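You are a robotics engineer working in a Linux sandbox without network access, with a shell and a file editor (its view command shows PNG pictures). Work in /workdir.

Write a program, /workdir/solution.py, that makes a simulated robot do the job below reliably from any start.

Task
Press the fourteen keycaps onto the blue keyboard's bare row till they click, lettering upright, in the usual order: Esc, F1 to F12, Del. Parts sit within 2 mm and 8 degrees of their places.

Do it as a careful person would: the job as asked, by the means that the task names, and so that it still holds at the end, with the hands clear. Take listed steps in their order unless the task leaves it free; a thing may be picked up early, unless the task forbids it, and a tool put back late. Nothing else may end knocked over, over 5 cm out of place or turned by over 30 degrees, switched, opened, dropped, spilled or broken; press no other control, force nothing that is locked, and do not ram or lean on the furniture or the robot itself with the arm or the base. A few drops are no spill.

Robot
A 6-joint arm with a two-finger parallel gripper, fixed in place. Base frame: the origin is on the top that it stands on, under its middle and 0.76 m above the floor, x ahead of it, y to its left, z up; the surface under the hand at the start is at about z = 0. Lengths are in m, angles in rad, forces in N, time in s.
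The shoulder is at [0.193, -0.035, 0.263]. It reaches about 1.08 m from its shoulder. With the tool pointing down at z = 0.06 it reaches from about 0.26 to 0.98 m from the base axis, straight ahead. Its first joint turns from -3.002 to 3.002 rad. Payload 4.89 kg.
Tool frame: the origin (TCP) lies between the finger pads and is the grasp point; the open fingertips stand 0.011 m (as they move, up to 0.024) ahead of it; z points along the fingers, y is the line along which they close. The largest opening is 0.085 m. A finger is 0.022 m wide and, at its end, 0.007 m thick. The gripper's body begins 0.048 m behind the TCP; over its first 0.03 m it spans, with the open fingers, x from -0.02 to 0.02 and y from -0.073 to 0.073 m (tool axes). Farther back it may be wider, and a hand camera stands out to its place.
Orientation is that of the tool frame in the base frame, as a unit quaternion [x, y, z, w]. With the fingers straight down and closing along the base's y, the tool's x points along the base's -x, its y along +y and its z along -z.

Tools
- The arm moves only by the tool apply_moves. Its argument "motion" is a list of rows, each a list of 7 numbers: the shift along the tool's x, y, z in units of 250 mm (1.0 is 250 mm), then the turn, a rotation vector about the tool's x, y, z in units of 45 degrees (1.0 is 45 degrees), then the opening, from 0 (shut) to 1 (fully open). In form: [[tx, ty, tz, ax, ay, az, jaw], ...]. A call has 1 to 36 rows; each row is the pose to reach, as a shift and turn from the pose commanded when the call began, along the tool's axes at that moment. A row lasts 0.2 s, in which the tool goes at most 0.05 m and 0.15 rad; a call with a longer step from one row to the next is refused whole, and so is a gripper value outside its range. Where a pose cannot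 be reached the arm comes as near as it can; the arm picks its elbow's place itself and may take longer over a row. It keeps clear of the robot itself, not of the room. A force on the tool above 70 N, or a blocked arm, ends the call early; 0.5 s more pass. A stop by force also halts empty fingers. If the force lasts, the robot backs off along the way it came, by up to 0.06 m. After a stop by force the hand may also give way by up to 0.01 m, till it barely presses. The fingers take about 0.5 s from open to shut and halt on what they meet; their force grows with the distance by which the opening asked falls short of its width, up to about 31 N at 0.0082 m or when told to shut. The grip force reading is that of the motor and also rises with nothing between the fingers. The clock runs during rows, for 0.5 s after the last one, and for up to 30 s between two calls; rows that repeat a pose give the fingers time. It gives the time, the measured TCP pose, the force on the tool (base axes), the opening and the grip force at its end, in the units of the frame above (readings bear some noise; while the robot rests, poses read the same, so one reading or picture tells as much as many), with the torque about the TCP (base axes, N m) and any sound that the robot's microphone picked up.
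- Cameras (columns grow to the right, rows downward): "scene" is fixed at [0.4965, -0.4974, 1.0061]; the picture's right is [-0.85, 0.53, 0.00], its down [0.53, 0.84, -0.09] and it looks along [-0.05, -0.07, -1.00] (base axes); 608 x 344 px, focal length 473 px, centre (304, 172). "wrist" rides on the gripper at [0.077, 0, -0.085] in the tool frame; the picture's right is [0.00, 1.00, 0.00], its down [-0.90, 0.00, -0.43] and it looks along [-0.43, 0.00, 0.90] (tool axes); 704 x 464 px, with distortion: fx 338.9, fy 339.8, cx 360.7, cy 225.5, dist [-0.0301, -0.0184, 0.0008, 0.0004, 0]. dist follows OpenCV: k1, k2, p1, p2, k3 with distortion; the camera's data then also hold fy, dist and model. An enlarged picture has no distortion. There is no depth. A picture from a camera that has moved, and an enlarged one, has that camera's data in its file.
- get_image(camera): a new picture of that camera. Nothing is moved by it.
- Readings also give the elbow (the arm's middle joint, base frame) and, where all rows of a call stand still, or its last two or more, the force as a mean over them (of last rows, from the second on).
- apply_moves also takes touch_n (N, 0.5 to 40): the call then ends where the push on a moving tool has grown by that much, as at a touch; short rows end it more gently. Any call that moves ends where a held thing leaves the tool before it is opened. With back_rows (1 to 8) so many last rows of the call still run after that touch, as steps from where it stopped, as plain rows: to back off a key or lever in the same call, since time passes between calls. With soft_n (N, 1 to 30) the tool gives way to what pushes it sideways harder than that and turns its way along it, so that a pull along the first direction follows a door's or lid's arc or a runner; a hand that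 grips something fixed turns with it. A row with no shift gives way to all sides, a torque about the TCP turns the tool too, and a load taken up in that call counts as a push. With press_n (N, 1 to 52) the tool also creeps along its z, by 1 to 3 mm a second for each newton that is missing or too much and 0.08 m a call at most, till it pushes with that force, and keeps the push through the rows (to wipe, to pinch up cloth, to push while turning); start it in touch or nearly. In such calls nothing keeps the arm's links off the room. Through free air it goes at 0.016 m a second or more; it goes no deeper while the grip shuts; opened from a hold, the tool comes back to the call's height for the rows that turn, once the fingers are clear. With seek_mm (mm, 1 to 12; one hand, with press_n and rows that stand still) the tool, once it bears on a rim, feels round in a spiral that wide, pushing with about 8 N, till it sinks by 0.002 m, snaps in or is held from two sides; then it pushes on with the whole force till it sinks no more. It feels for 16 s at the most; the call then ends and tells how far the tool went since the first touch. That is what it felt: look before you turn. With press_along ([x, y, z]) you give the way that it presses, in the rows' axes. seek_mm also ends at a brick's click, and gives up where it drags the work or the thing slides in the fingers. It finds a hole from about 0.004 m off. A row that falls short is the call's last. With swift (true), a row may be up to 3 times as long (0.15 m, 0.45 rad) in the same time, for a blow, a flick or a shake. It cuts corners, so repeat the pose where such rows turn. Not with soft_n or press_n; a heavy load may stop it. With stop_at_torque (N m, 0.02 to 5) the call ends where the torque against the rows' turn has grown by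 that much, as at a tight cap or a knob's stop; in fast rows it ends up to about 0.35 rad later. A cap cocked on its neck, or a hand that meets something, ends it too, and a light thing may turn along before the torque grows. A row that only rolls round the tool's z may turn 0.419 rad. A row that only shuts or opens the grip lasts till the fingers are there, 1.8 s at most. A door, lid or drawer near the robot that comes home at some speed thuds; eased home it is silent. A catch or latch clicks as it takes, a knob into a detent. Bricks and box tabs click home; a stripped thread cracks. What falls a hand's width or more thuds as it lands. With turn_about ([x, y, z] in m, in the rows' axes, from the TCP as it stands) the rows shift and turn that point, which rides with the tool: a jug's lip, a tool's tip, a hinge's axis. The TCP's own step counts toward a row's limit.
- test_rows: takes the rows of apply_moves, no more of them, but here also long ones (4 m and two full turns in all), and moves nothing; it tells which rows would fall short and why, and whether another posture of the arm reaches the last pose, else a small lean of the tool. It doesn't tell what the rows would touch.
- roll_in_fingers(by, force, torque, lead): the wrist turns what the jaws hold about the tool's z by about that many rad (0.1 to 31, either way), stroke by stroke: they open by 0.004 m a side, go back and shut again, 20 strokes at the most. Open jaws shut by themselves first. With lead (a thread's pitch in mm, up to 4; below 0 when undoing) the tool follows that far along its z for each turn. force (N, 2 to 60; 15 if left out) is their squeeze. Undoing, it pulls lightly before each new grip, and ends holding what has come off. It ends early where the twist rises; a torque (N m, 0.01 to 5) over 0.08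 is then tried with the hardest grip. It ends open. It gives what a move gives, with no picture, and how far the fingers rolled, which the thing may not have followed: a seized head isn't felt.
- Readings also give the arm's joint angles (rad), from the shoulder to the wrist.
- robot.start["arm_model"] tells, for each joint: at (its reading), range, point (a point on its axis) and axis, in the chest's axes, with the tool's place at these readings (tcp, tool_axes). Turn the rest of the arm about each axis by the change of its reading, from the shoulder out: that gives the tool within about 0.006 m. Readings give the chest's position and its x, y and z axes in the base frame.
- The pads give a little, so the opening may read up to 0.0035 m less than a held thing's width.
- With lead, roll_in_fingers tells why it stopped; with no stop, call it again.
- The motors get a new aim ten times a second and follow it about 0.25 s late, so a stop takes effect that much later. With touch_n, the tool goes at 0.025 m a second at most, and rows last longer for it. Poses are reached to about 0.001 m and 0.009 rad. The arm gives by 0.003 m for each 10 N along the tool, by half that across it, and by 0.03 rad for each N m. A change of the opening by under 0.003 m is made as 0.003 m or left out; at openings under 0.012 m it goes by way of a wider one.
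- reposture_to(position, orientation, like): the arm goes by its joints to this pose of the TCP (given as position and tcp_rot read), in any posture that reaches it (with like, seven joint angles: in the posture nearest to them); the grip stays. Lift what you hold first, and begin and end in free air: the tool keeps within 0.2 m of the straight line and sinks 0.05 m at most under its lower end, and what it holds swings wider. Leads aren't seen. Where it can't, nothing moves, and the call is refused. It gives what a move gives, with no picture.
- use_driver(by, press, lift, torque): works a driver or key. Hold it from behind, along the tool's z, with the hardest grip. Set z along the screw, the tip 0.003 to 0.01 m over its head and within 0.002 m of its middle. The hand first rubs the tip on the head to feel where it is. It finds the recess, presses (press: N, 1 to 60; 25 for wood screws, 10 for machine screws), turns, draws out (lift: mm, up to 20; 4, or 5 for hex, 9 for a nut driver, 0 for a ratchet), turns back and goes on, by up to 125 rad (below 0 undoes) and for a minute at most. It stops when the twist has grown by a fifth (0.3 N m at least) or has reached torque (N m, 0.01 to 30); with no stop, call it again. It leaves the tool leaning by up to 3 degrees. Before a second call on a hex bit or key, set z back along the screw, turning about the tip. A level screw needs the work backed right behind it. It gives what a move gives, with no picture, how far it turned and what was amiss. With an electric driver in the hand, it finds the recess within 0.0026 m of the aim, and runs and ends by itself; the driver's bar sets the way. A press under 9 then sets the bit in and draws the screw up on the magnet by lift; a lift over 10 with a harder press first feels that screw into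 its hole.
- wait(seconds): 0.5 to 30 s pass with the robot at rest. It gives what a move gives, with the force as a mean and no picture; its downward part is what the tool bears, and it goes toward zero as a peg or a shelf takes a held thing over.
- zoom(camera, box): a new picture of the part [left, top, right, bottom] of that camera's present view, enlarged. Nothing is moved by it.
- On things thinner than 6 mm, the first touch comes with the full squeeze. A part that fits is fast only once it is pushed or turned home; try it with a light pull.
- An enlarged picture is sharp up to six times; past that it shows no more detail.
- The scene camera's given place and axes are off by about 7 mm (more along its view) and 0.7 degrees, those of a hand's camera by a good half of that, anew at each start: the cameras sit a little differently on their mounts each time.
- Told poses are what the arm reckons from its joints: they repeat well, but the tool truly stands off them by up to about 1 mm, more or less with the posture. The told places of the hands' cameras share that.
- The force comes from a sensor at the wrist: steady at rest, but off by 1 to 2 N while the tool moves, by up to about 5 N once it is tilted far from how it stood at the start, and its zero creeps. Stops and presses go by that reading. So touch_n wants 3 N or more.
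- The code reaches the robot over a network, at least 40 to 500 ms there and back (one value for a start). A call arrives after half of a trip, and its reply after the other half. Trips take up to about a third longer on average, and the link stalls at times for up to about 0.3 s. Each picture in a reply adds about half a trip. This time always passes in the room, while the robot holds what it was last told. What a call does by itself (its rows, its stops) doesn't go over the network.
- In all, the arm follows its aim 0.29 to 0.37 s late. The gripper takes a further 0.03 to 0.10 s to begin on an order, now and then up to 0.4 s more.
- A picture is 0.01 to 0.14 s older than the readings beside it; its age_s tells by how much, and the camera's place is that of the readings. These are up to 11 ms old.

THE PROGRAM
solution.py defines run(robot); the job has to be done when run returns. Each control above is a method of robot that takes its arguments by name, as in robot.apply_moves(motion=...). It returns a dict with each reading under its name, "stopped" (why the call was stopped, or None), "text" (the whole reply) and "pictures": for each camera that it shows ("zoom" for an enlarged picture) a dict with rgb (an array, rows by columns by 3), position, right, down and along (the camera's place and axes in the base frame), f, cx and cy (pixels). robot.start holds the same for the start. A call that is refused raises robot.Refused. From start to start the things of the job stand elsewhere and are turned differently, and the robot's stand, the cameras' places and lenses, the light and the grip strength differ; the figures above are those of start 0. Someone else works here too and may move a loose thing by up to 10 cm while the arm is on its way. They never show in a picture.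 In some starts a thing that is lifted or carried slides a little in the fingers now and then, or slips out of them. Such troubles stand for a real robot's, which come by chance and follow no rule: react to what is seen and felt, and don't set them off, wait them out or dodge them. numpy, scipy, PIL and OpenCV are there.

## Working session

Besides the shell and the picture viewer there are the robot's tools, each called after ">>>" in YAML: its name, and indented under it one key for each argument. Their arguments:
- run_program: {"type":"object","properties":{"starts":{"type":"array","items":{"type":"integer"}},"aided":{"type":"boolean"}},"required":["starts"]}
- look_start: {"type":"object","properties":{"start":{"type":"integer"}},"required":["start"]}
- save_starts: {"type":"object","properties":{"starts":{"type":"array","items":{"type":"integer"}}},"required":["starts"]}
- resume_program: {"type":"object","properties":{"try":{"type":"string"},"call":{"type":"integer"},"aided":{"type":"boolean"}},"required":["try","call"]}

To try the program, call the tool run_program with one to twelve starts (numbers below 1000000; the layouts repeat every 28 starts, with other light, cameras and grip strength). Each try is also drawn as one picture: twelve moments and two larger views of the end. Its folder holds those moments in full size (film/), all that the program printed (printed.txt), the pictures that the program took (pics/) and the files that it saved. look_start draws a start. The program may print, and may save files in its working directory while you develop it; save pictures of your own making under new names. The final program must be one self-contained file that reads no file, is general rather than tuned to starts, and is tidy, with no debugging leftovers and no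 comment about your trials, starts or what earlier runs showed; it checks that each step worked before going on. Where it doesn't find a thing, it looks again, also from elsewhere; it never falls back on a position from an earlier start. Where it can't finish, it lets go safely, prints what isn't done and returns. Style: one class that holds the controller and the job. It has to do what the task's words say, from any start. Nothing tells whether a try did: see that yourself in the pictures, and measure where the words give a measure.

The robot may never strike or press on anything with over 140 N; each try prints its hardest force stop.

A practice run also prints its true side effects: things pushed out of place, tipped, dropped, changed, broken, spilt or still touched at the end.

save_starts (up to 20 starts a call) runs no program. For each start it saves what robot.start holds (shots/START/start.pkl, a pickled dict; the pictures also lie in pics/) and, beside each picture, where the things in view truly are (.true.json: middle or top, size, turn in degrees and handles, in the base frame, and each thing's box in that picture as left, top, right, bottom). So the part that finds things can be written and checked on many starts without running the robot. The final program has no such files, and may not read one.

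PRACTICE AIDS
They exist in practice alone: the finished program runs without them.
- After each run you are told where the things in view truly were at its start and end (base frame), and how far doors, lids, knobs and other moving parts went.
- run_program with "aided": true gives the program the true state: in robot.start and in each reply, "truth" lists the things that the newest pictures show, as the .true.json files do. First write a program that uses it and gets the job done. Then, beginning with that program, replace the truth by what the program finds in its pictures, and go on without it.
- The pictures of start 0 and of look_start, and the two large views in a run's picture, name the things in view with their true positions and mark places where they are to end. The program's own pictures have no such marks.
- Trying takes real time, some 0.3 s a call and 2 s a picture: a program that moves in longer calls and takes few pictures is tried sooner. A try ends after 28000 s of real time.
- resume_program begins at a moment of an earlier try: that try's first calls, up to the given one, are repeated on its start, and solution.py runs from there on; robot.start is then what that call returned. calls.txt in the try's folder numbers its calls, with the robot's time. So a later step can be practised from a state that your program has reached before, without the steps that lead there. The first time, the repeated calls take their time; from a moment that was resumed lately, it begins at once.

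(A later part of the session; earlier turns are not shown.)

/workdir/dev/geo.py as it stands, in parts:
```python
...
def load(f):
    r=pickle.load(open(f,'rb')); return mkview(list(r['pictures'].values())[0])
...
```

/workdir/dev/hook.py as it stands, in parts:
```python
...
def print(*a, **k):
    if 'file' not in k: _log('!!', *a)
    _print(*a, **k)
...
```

View /workdir/dev/o2.png

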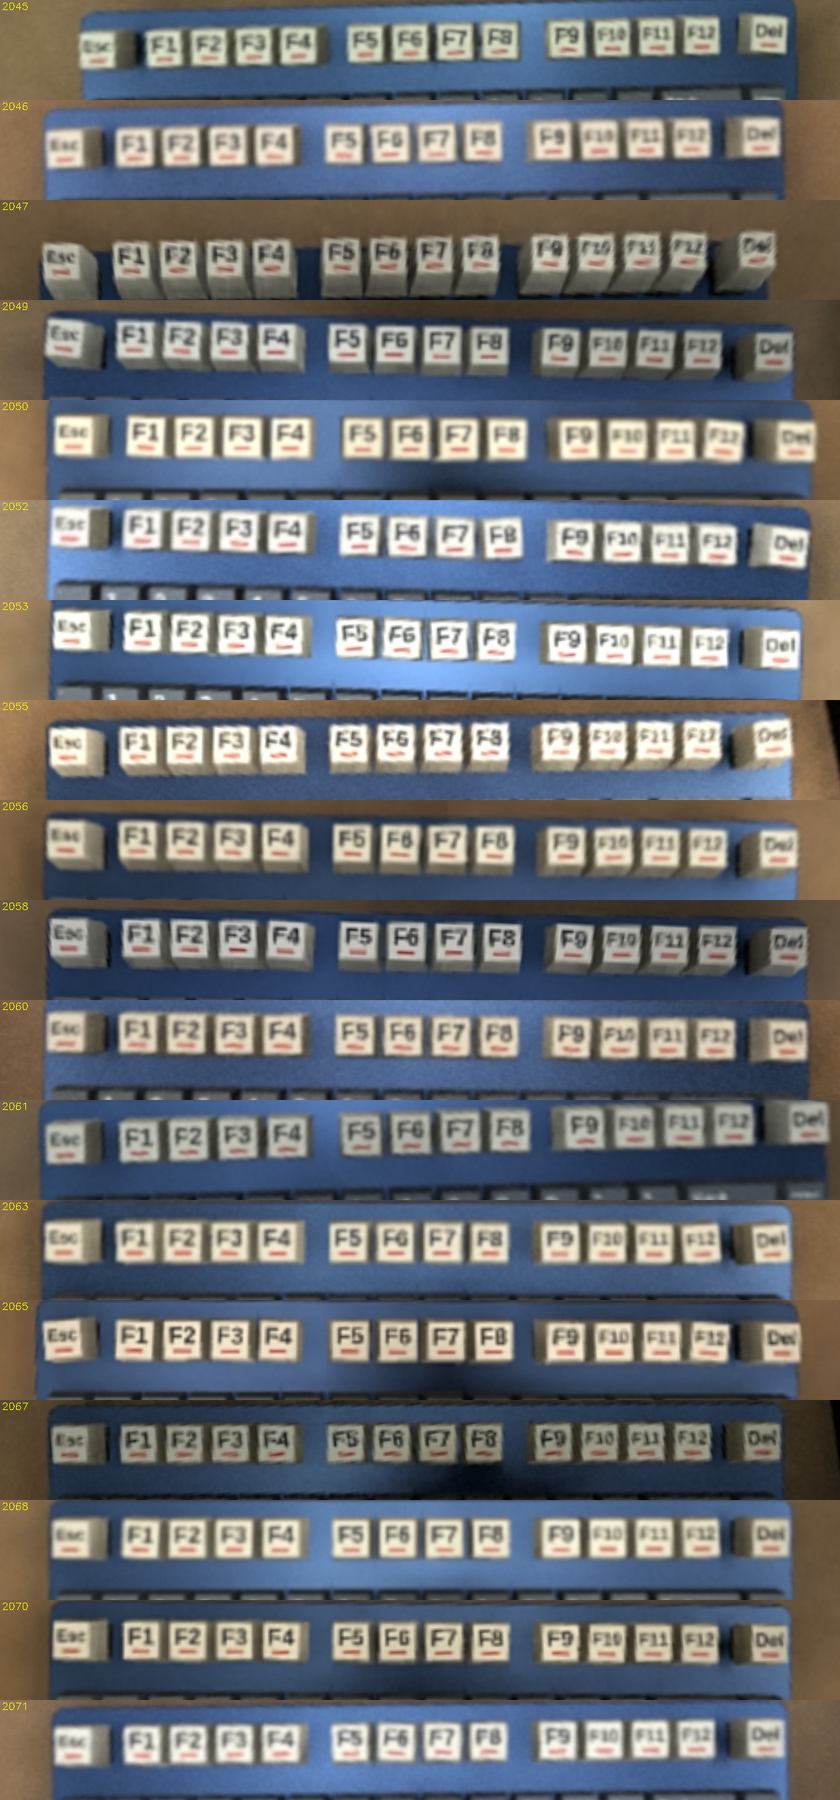

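View /workdir/runs/060_start2053/film.png

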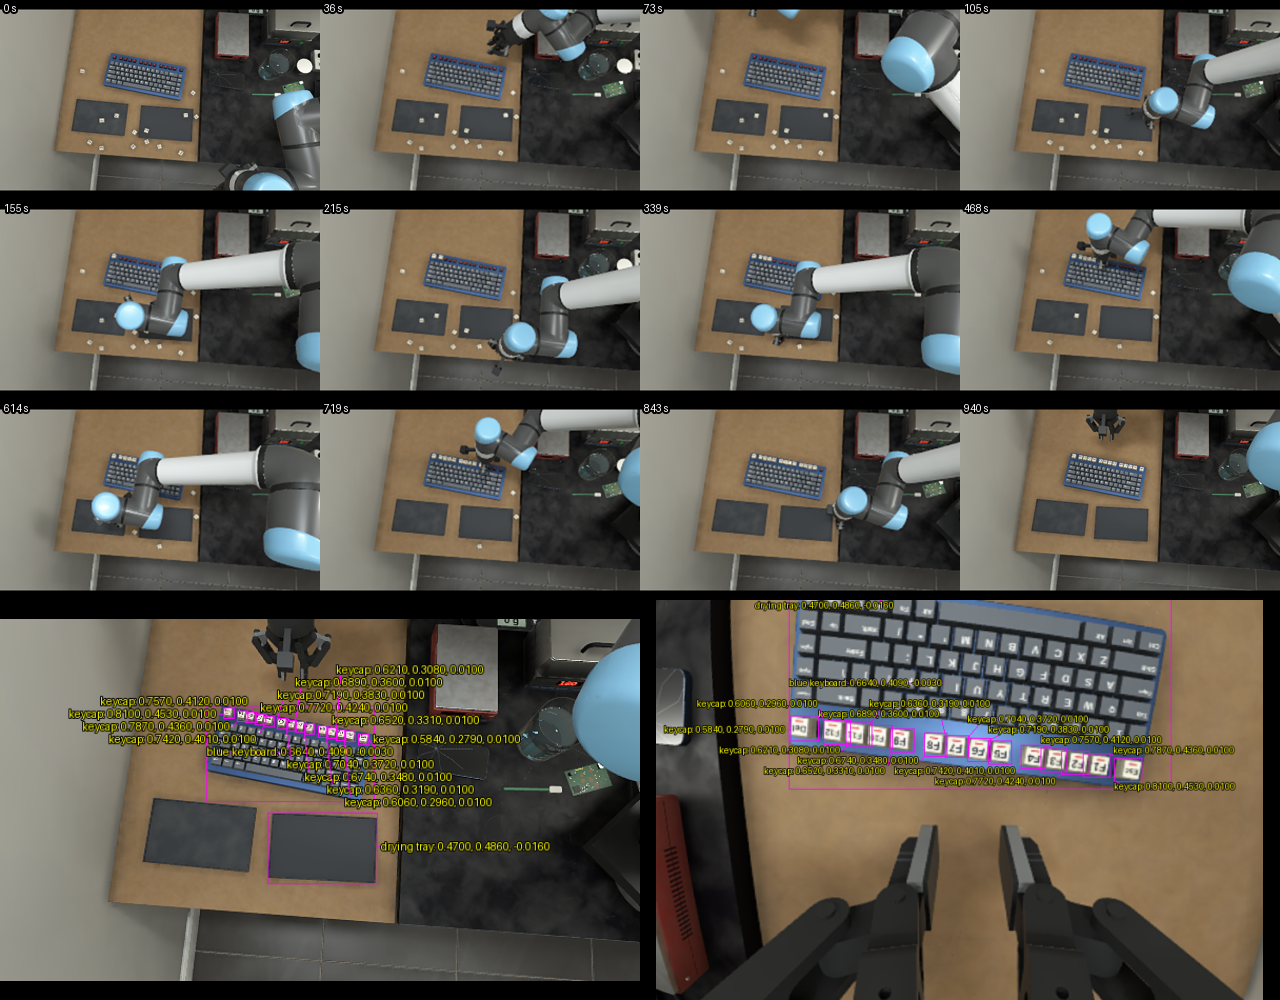

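```bash
cd /workdir; awk '$2>70 && $2<160' runs/060_start2053/calls.txt | tr '\n' ';' | cut -c1-3000; echo; ls runs/060_start2053/pics | grep wrist.png | head -30 | tr '\n' ' '; echo; cat dev/show.py
```

```text
42 70.1 s apply_moves;43 70.3 s get_image;44 72.7 s apply_moves;45 72.9 s get_image;46 77.5 s apply_moves;47 77.7 s get_image;48 78.1 s zoom;49 82.5 s apply_moves;50 82.8 s get_image;51 85.9 s apply_moves;52 86.2 s get_image;53 89.3 s apply_moves;54 89.6 s get_image;55 94.5 s apply_moves;56 94.8 s get_image;57 95.2 s zoom;58 99.0 s apply_moves;59 99.3 s get_image;60 99.7 s zoom;61 103.7 s apply_moves;62 105.5 s apply_moves;63 107.4 s apply_moves;64 107.7 s get_image;65 108.1 s zoom;66 112.0 s apply_moves;67 112.2 s get_image;68 112.6 s zoom;69 115.9 s apply_moves;70 117.6 s apply_moves;71 119.4 s apply_moves;72 119.7 s get_image;73 120.1 s zoom;74 121.8 s apply_moves;75 123.5 s apply_moves;76 126.6 s apply_moves;77 128.3 s apply_moves;78 130.6 s apply_moves;79 133.1 s apply_moves;80 135.7 s apply_moves;81 138.0 s apply_moves;82 140.5 s apply_moves;83 143.1 s apply_moves;84 144.8 s apply_moves;85 149.8 s apply_moves;86 154.8 s apply_moves;87 159.3 s apply_moves;88 159.6 s get_image;

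000_wrist.png 003_wrist.png 006_wrist.png 010_wrist.png 013_wrist.png 017_wrist.png 020_wrist.png 022_wrist.png 025_wrist.png 029_wrist.png 033_wrist.png 042_wrist.png 044_wrist.png 050_wrist.png 053_wrist.png 056_wrist.png 058_wrist.png 062_wrist.png 065_wrist.png 068_wrist.png 071_wrist.png 074_wrist.png 081_wrist.png 085_wrist.png 091_wrist.png 111_wrist.png 117_wrist.png 124_wrist.png 129_wrist.png 144_wrist.png 
from lib import *
d=sys.argv[1]; ims=[]
for c in sys.argv[2:]:
    v=ld(glob.glob(f'/workdir/runs/{d}/v{int(c):04d}_*')[0]); im=cv2.resize(bgr(v),(528,int(528*v.image.shape[0]/v.image.shape[1]))); 
    im=cv2.copyMakeBorder(im,0,max(0,412-im.shape[0]),0,0,0)[:412]; ims.append(label(im,c))
while len(ims)%3: ims.append(ims[0]*0)
cv2.imwrite('/workdir/dev/o.png',np.vstack([np.hstack(ims[i:i+3]) for i in range(0,len(ims),3)]))
```

```bash
cd /workdir; python3 - <<'EOF'
from PIL import Image, ImageDraw
import json
d='/workdir/runs/060_start2053/pics/'
names=['065','068','071','074','081','085']
im=Image.new('RGB',(528*3,348*2))
for i,n in enumerate(names):
    t=Image.open(d+n+'_wrist.png').convert('RGB').resize((528,348)); j=json.load(open(d+n+'_wrist.json'))
    ImageDraw.Draw(t).text((4,4),n+' '+str([round(x,3) for x in j['position']]),fill=(255,255,0)); im.paste(t,(528*(i%3),348*(i//3)))
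im.save('/workdir/dev/o.png')
EOF
```

```text
(no output)
```

View /workdir/dev/o.png

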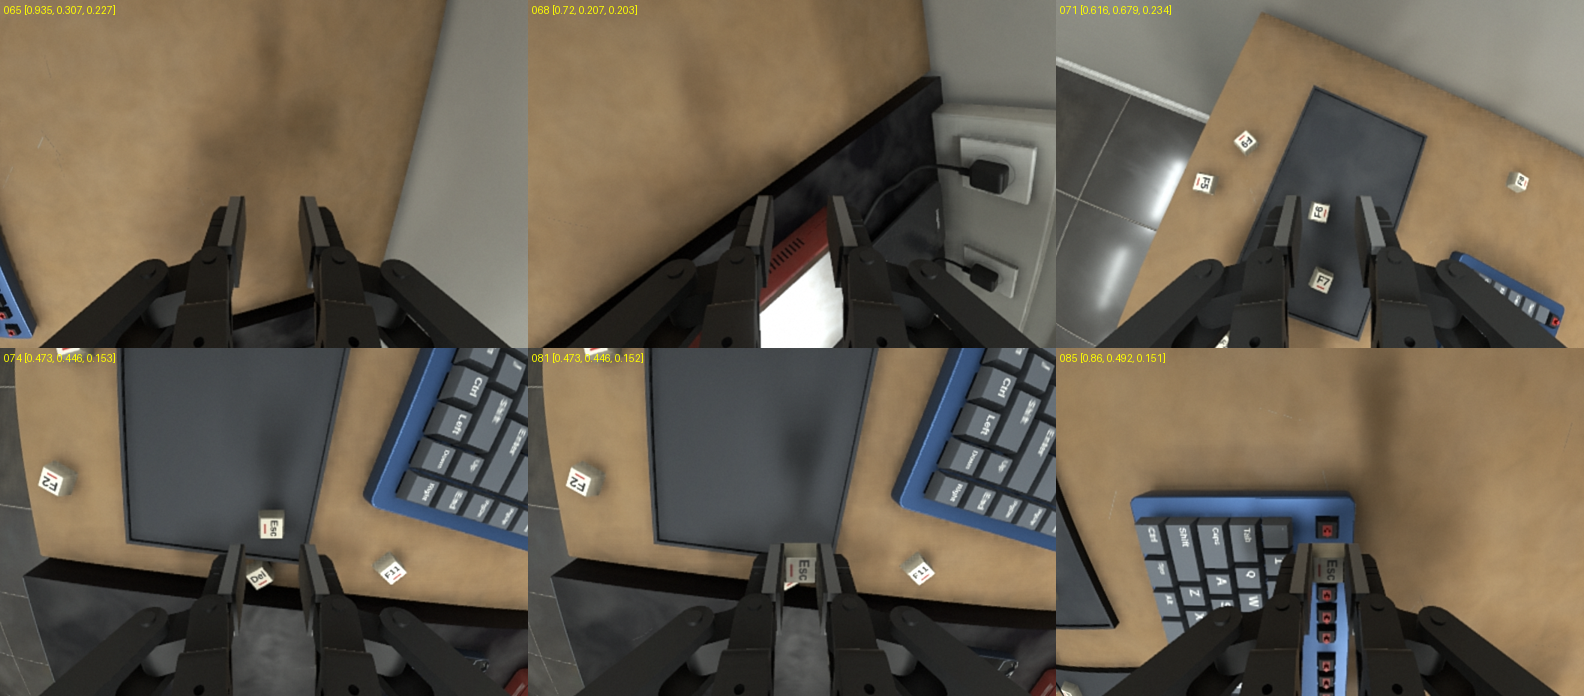

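```bash
cd /workdir; python3 - <<'EOF'
from PIL import Image, ImageDraw
import glob
fs=sorted(glob.glob('/workdir/runs/060_start2053/film/*.png'))
im=Image.new('RGB',(400*4,260*3))
for i,f in enumerate(fs):
    t=Image.open(f).convert('RGB'); s=t.width/320
    t=t.crop((int(115*s),int(90*s),int(215*s),int(155*s))).resize((400,260),Image.LANCZOS)
    d=ImageDraw.Draw(t); d.text((4,4),f.split('/')[-1],fill=(255,255,0))
    for x in (97,312): d.line((x,0,x,260),fill=(255,0,0))
    im.paste(t,(400*(i%4),260*(i//4)))
im.save('/workdir/dev/o.png')
EOF
```

```text
(no output)
```

View /workdir/dev/o.png

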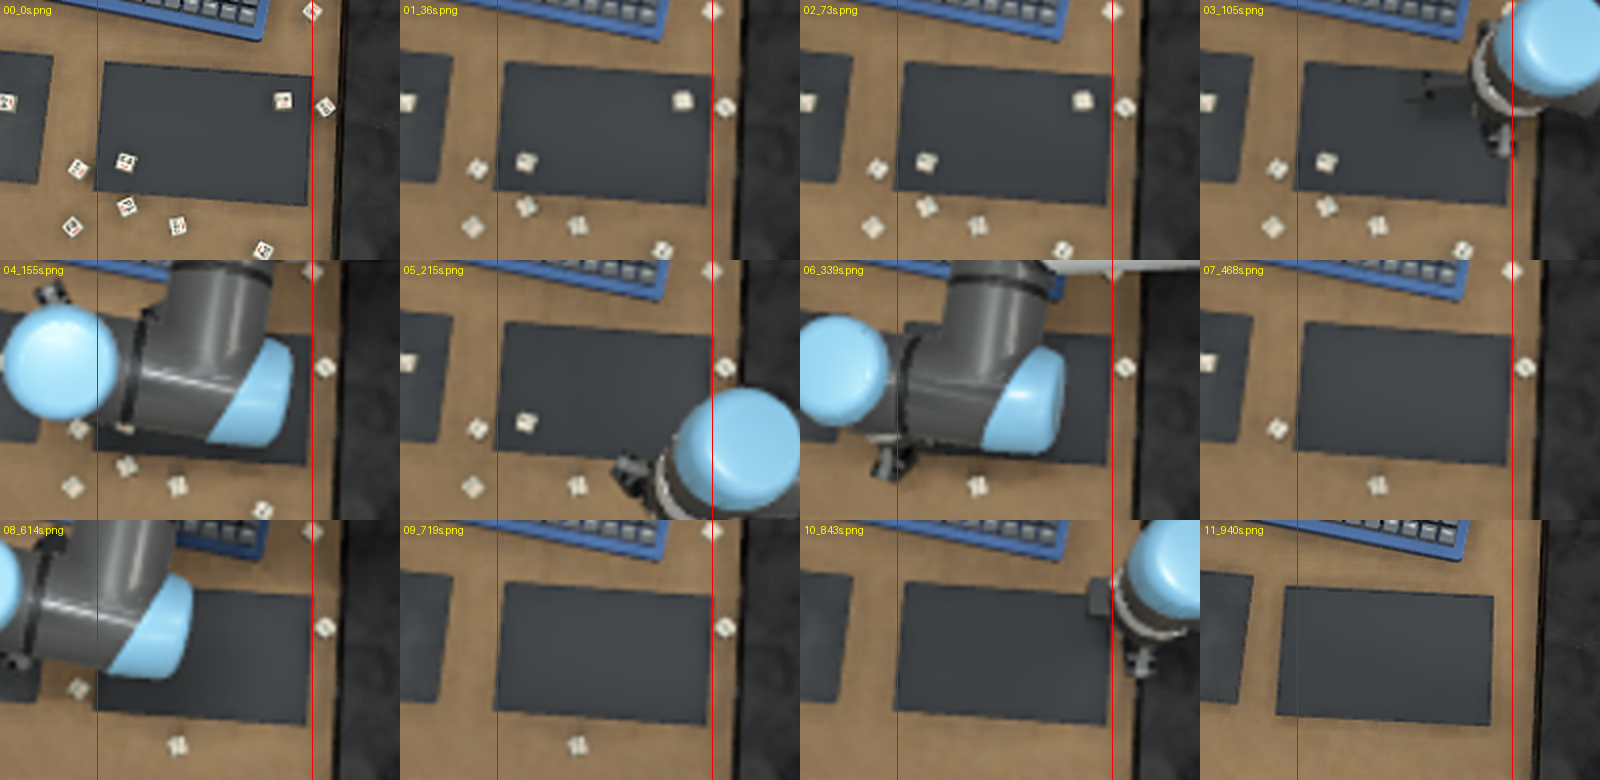

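```bash
cd /workdir; awk '$2>830' runs/060_start2053/calls.txt | tr '\n' ';' | cut -c1-2000; echo; python3 - <<'EOF'
from PIL import Image, ImageDraw
import json,glob
fs=sorted(glob.glob('/workdir/runs/060_start2053/pics/*_wrist.png'))[-9:]
im=Image.new('RGB',(528*3,348*3))
for i,f in enumerate(fs):
    t=Image.open(f).convert('RGB').resize((528,348)); j=json.load(open(f[:-4]+'.json'))
    ImageDraw.Draw(t).text((4,4),f.split('/')[-1]+' '+str([round(x,3) for x in j['position']]),fill=(255,255,0)); im.paste(t,(528*(i%3),348*(i//3)))
im.save('/workdir/dev/o.png')
EOF
```

```text
445 830.3 s apply_moves;446 835.2 s apply_moves;447 836.9 s apply_moves;448 837.2 s get_image;449 837.6 s zoom;450 840.8 s apply_moves;451 842.9 s apply_moves;452 845.9 s apply_moves;453 848.6 s apply_moves;454 850.4 s apply_moves;455 853.6 s apply_moves;456 853.8 s get_image;457 854.2 s zoom;458 856.0 s apply_moves;459 857.7 s apply_moves;460 860.7 s apply_moves;461 863.4 s apply_moves;462 865.2 s apply_moves;463 866.9 s apply_moves;464 867.2 s get_image;465 867.6 s zoom;466 871.6 s apply_moves;467 873.4 s apply_moves;468 875.3 s apply_moves;469 875.5 s get_image;470 877.5 s apply_moves;471 882.0 s apply_moves;472 883.9 s apply_moves;473 885.8 s apply_moves;474 887.2 s apply_moves;475 887.5 s get_image;476 887.8 s zoom;477 891.9 s apply_moves;478 893.7 s apply_moves;479 895.6 s apply_moves;480 895.8 s get_image;481 896.2 s zoom;482 901.3 s apply_moves;483 903.8 s apply_moves;484 904.1 s get_image;485 904.4 s zoom;486 907.8 s apply_moves;487 909.5 s apply_moves;488 911.2 s apply_moves;489 911.4 s get_image;490 911.8 s zoom;491 913.6 s apply_moves;492 915.3 s apply_moves;493 918.2 s apply_moves;494 920.0 s apply_moves;495 922.3 s apply_moves;496 924.4 s apply_moves;497 926.7 s apply_moves;498 929.3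 s apply_moves;499 931.0 s apply_moves;500 935.9 s apply_moves;501 936.2 s get_image;502 938.1 s apply_moves;503 939.4 s apply_moves;
```

View /workdir/dev/o.png

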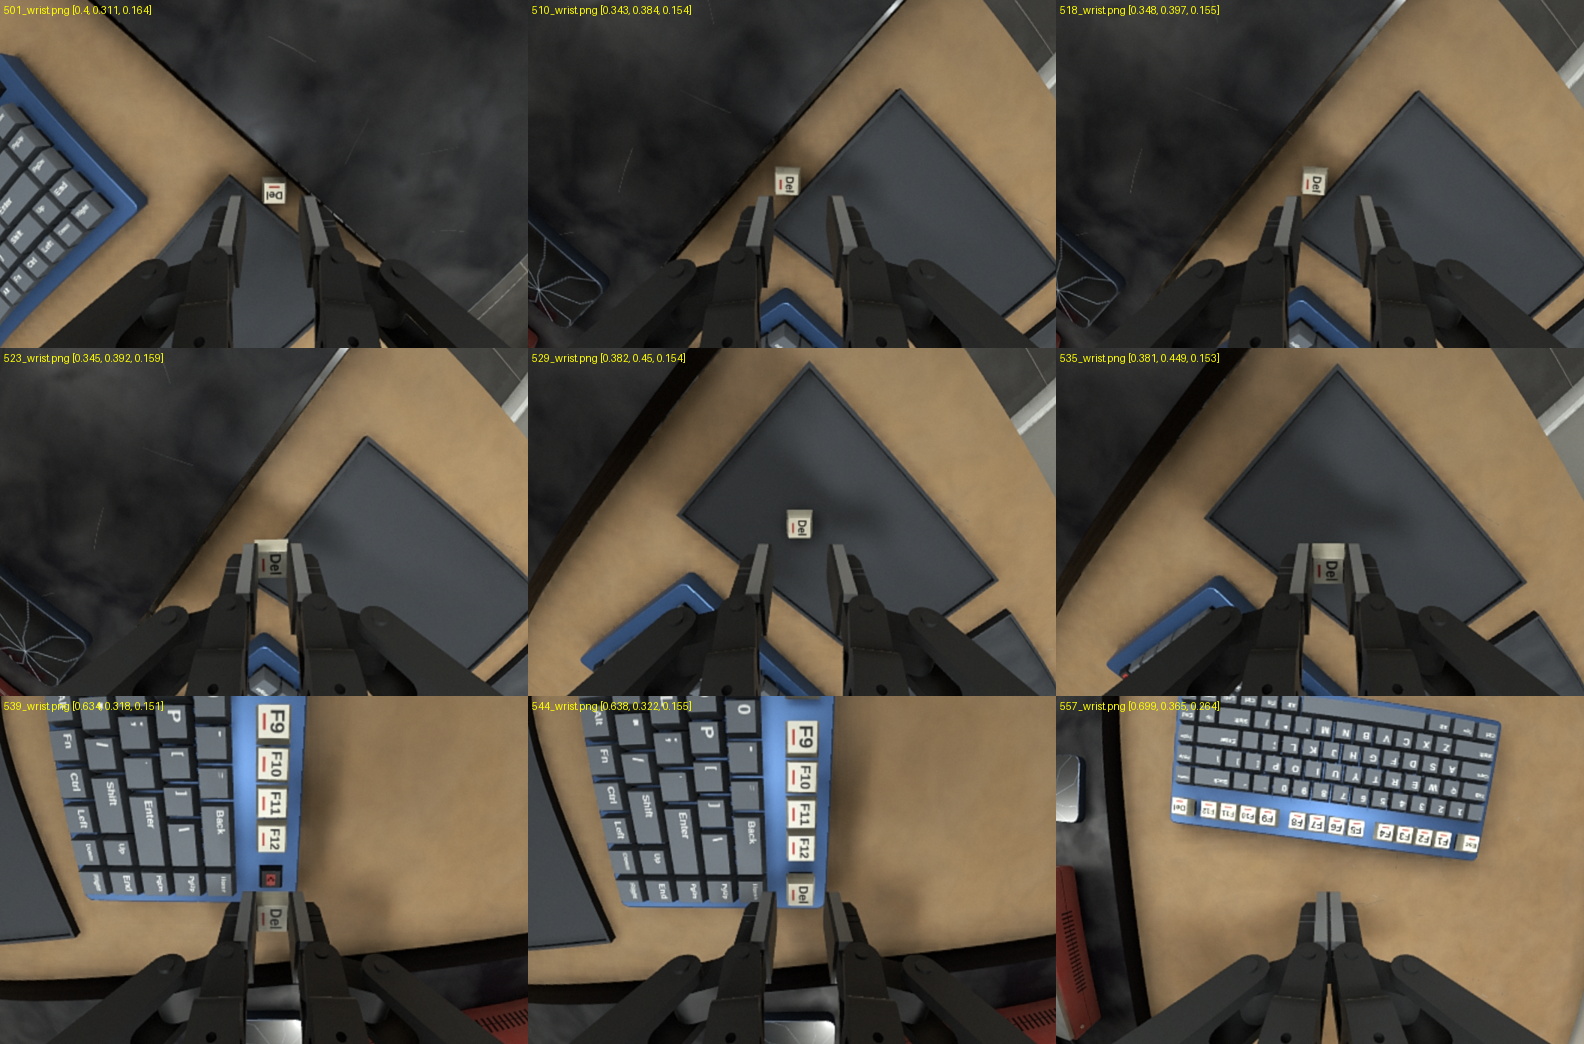

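```bash
cd /workdir; python3 - <<'EOF'
import numpy as np
S=0.01905*np.array([-7.5,-6,-5,-4,-3,-1.5,-0.5,0.5,1.5,3,4,5,6,7.5])*1000
T={2056:("873 -254 161","991 -351 161 964 -342 161 946 -336 161 928 -330 161 910 -323 161 883 -314 161 865 -308 161 847 -302 161 829 -296 161 802 -286 162 784 -280 164 765 -274 161 747 -268 161 720 -259 161"),
2058:("724 368 -133","861 436 -133 842 415 -133 829 401 -132 816 387 -133 803 373 -136 784 352 -135 771 338 -133 758 324 -133 745 310 -133 725 289 -135 712 276 -133 699 262 -134 686 248 -133 667 227 -133"),
2060:("643 250 39","497 204 39 520 222 38 534 234 38 549 245 39 564 257 40 587 275 39 602 287 38 616 299 38 631 311 39 654 329 36 669 340 38 683 352 38 698 364 38 721 382 39"),
2061:("479 -761 -56","443 -612 -56 459 -636 -56 470 -651 -56 481 -667 -55 492 -683 -57 508 -706 -56 518 -722 -56 529 -738 -56 540 -753 -58 556 -777 -56 567 -793 -56 578 -808 -57 588 -824 -56 604 -848 -56"),
2063:("663 435 -135","803 497 -134 782 477 -134 769 464 -135 755 450 -135 742 437 -135 722 416 -134 708 403 -135 695 390 -135 681 376 -135 661 356 -135 648 342 -135 634 329 -135 621 315 -130 601 295 -130"),
2065:("692 313 -114","800 421 -109 788 395 -116 780 377 -114 772 360 -115 765 343 -117 753 316 -114 745 299 -114 737 282 -115 729 264 -114 717 238 -114 710 221 -114 702 204 -114 694 186 -119 682 160 -114"),
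2067:("300 -660 126","341 -807 127 324 -784 127 313 -769 127 302 -753 126 290 -738 126 273 -715 126 262 -700 127 251 -684 127 239 -669 127 222 -646 127 211 -631 127 200 -615 127 188 -600 126 171 -577 127"),
2068:("780 -205 180","923 -259 180 894 -259 177 875 -259 180 856 -259 179 837 -259 180 809 -259 -180 790 -259 180 771 -259 180 752 -259 -179 723 -260 180 704 -260 180 685 -260 180 666 -260 -178 637 -260 179"),
2070:("761 411 -138","904 465 -139 883 446 -138 869 434 -138 854 421 -138 840 408 -140 819 389 -138 805 377 -138 790 364 -139 776 351 -139 755 332 -138 741 320 -140 726 307 -138 712 294 -138 691 275 -139"),
2071:("581 327 -129","712 405 -129 694 382 -129 683 367 -129 671 353 -129 659 338 -129 641 315 -128 629 300 -131 617 286 -129 605 271 -129 588 248 -128 576 233 -129 564 218 -128 552 204 -129 534 181 -129")}
for s,(k,c) in T.items():
    k=np.array(k.split(),float); c=np.array(c.split(),float).reshape(14,3)
    z=c[:,0]+1j*c[:,1]-(k[0]+1j*k[1])
    best=min((abs(z*np.exp(-1j*np.radians(k[2]+d))-(S+54.4j)).max(),d) for d in np.linspace(-.5,.5,21))
    print(s,'max off %.1f mm'%best[0],'max turn',abs((c[:,2]-k[2]+180)%360-180).max())
EOF
grep -n -i "start [0-9]\|trial run\|debug\|TODO\|truth\|open(\|imwrite\|_log" solution.py; grep -c "^class " solution.py; cmp solution.py runs/061_start2071/solution.py && echo "identical to the tested file"
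```

```text
2056 max off 1.2 mm max turn 3.0
2058 max off 0.8 mm max turn 3.0
2060 max off 0.9 mm max turn 3.0
2061 max off 0.8 mm max turn 2.0
2063 max off 0.8 mm max turn 5.0
2065 max off 1.0 mm max turn 5.0
2067 max off 0.8 mm max turn 1.0
2068 max off 0.6 mm max turn 3.0
2070 max off 0.7 mm max turn 2.0
2071 max off 0.9 mm max turn 2.0
1
identical to the tested file
```

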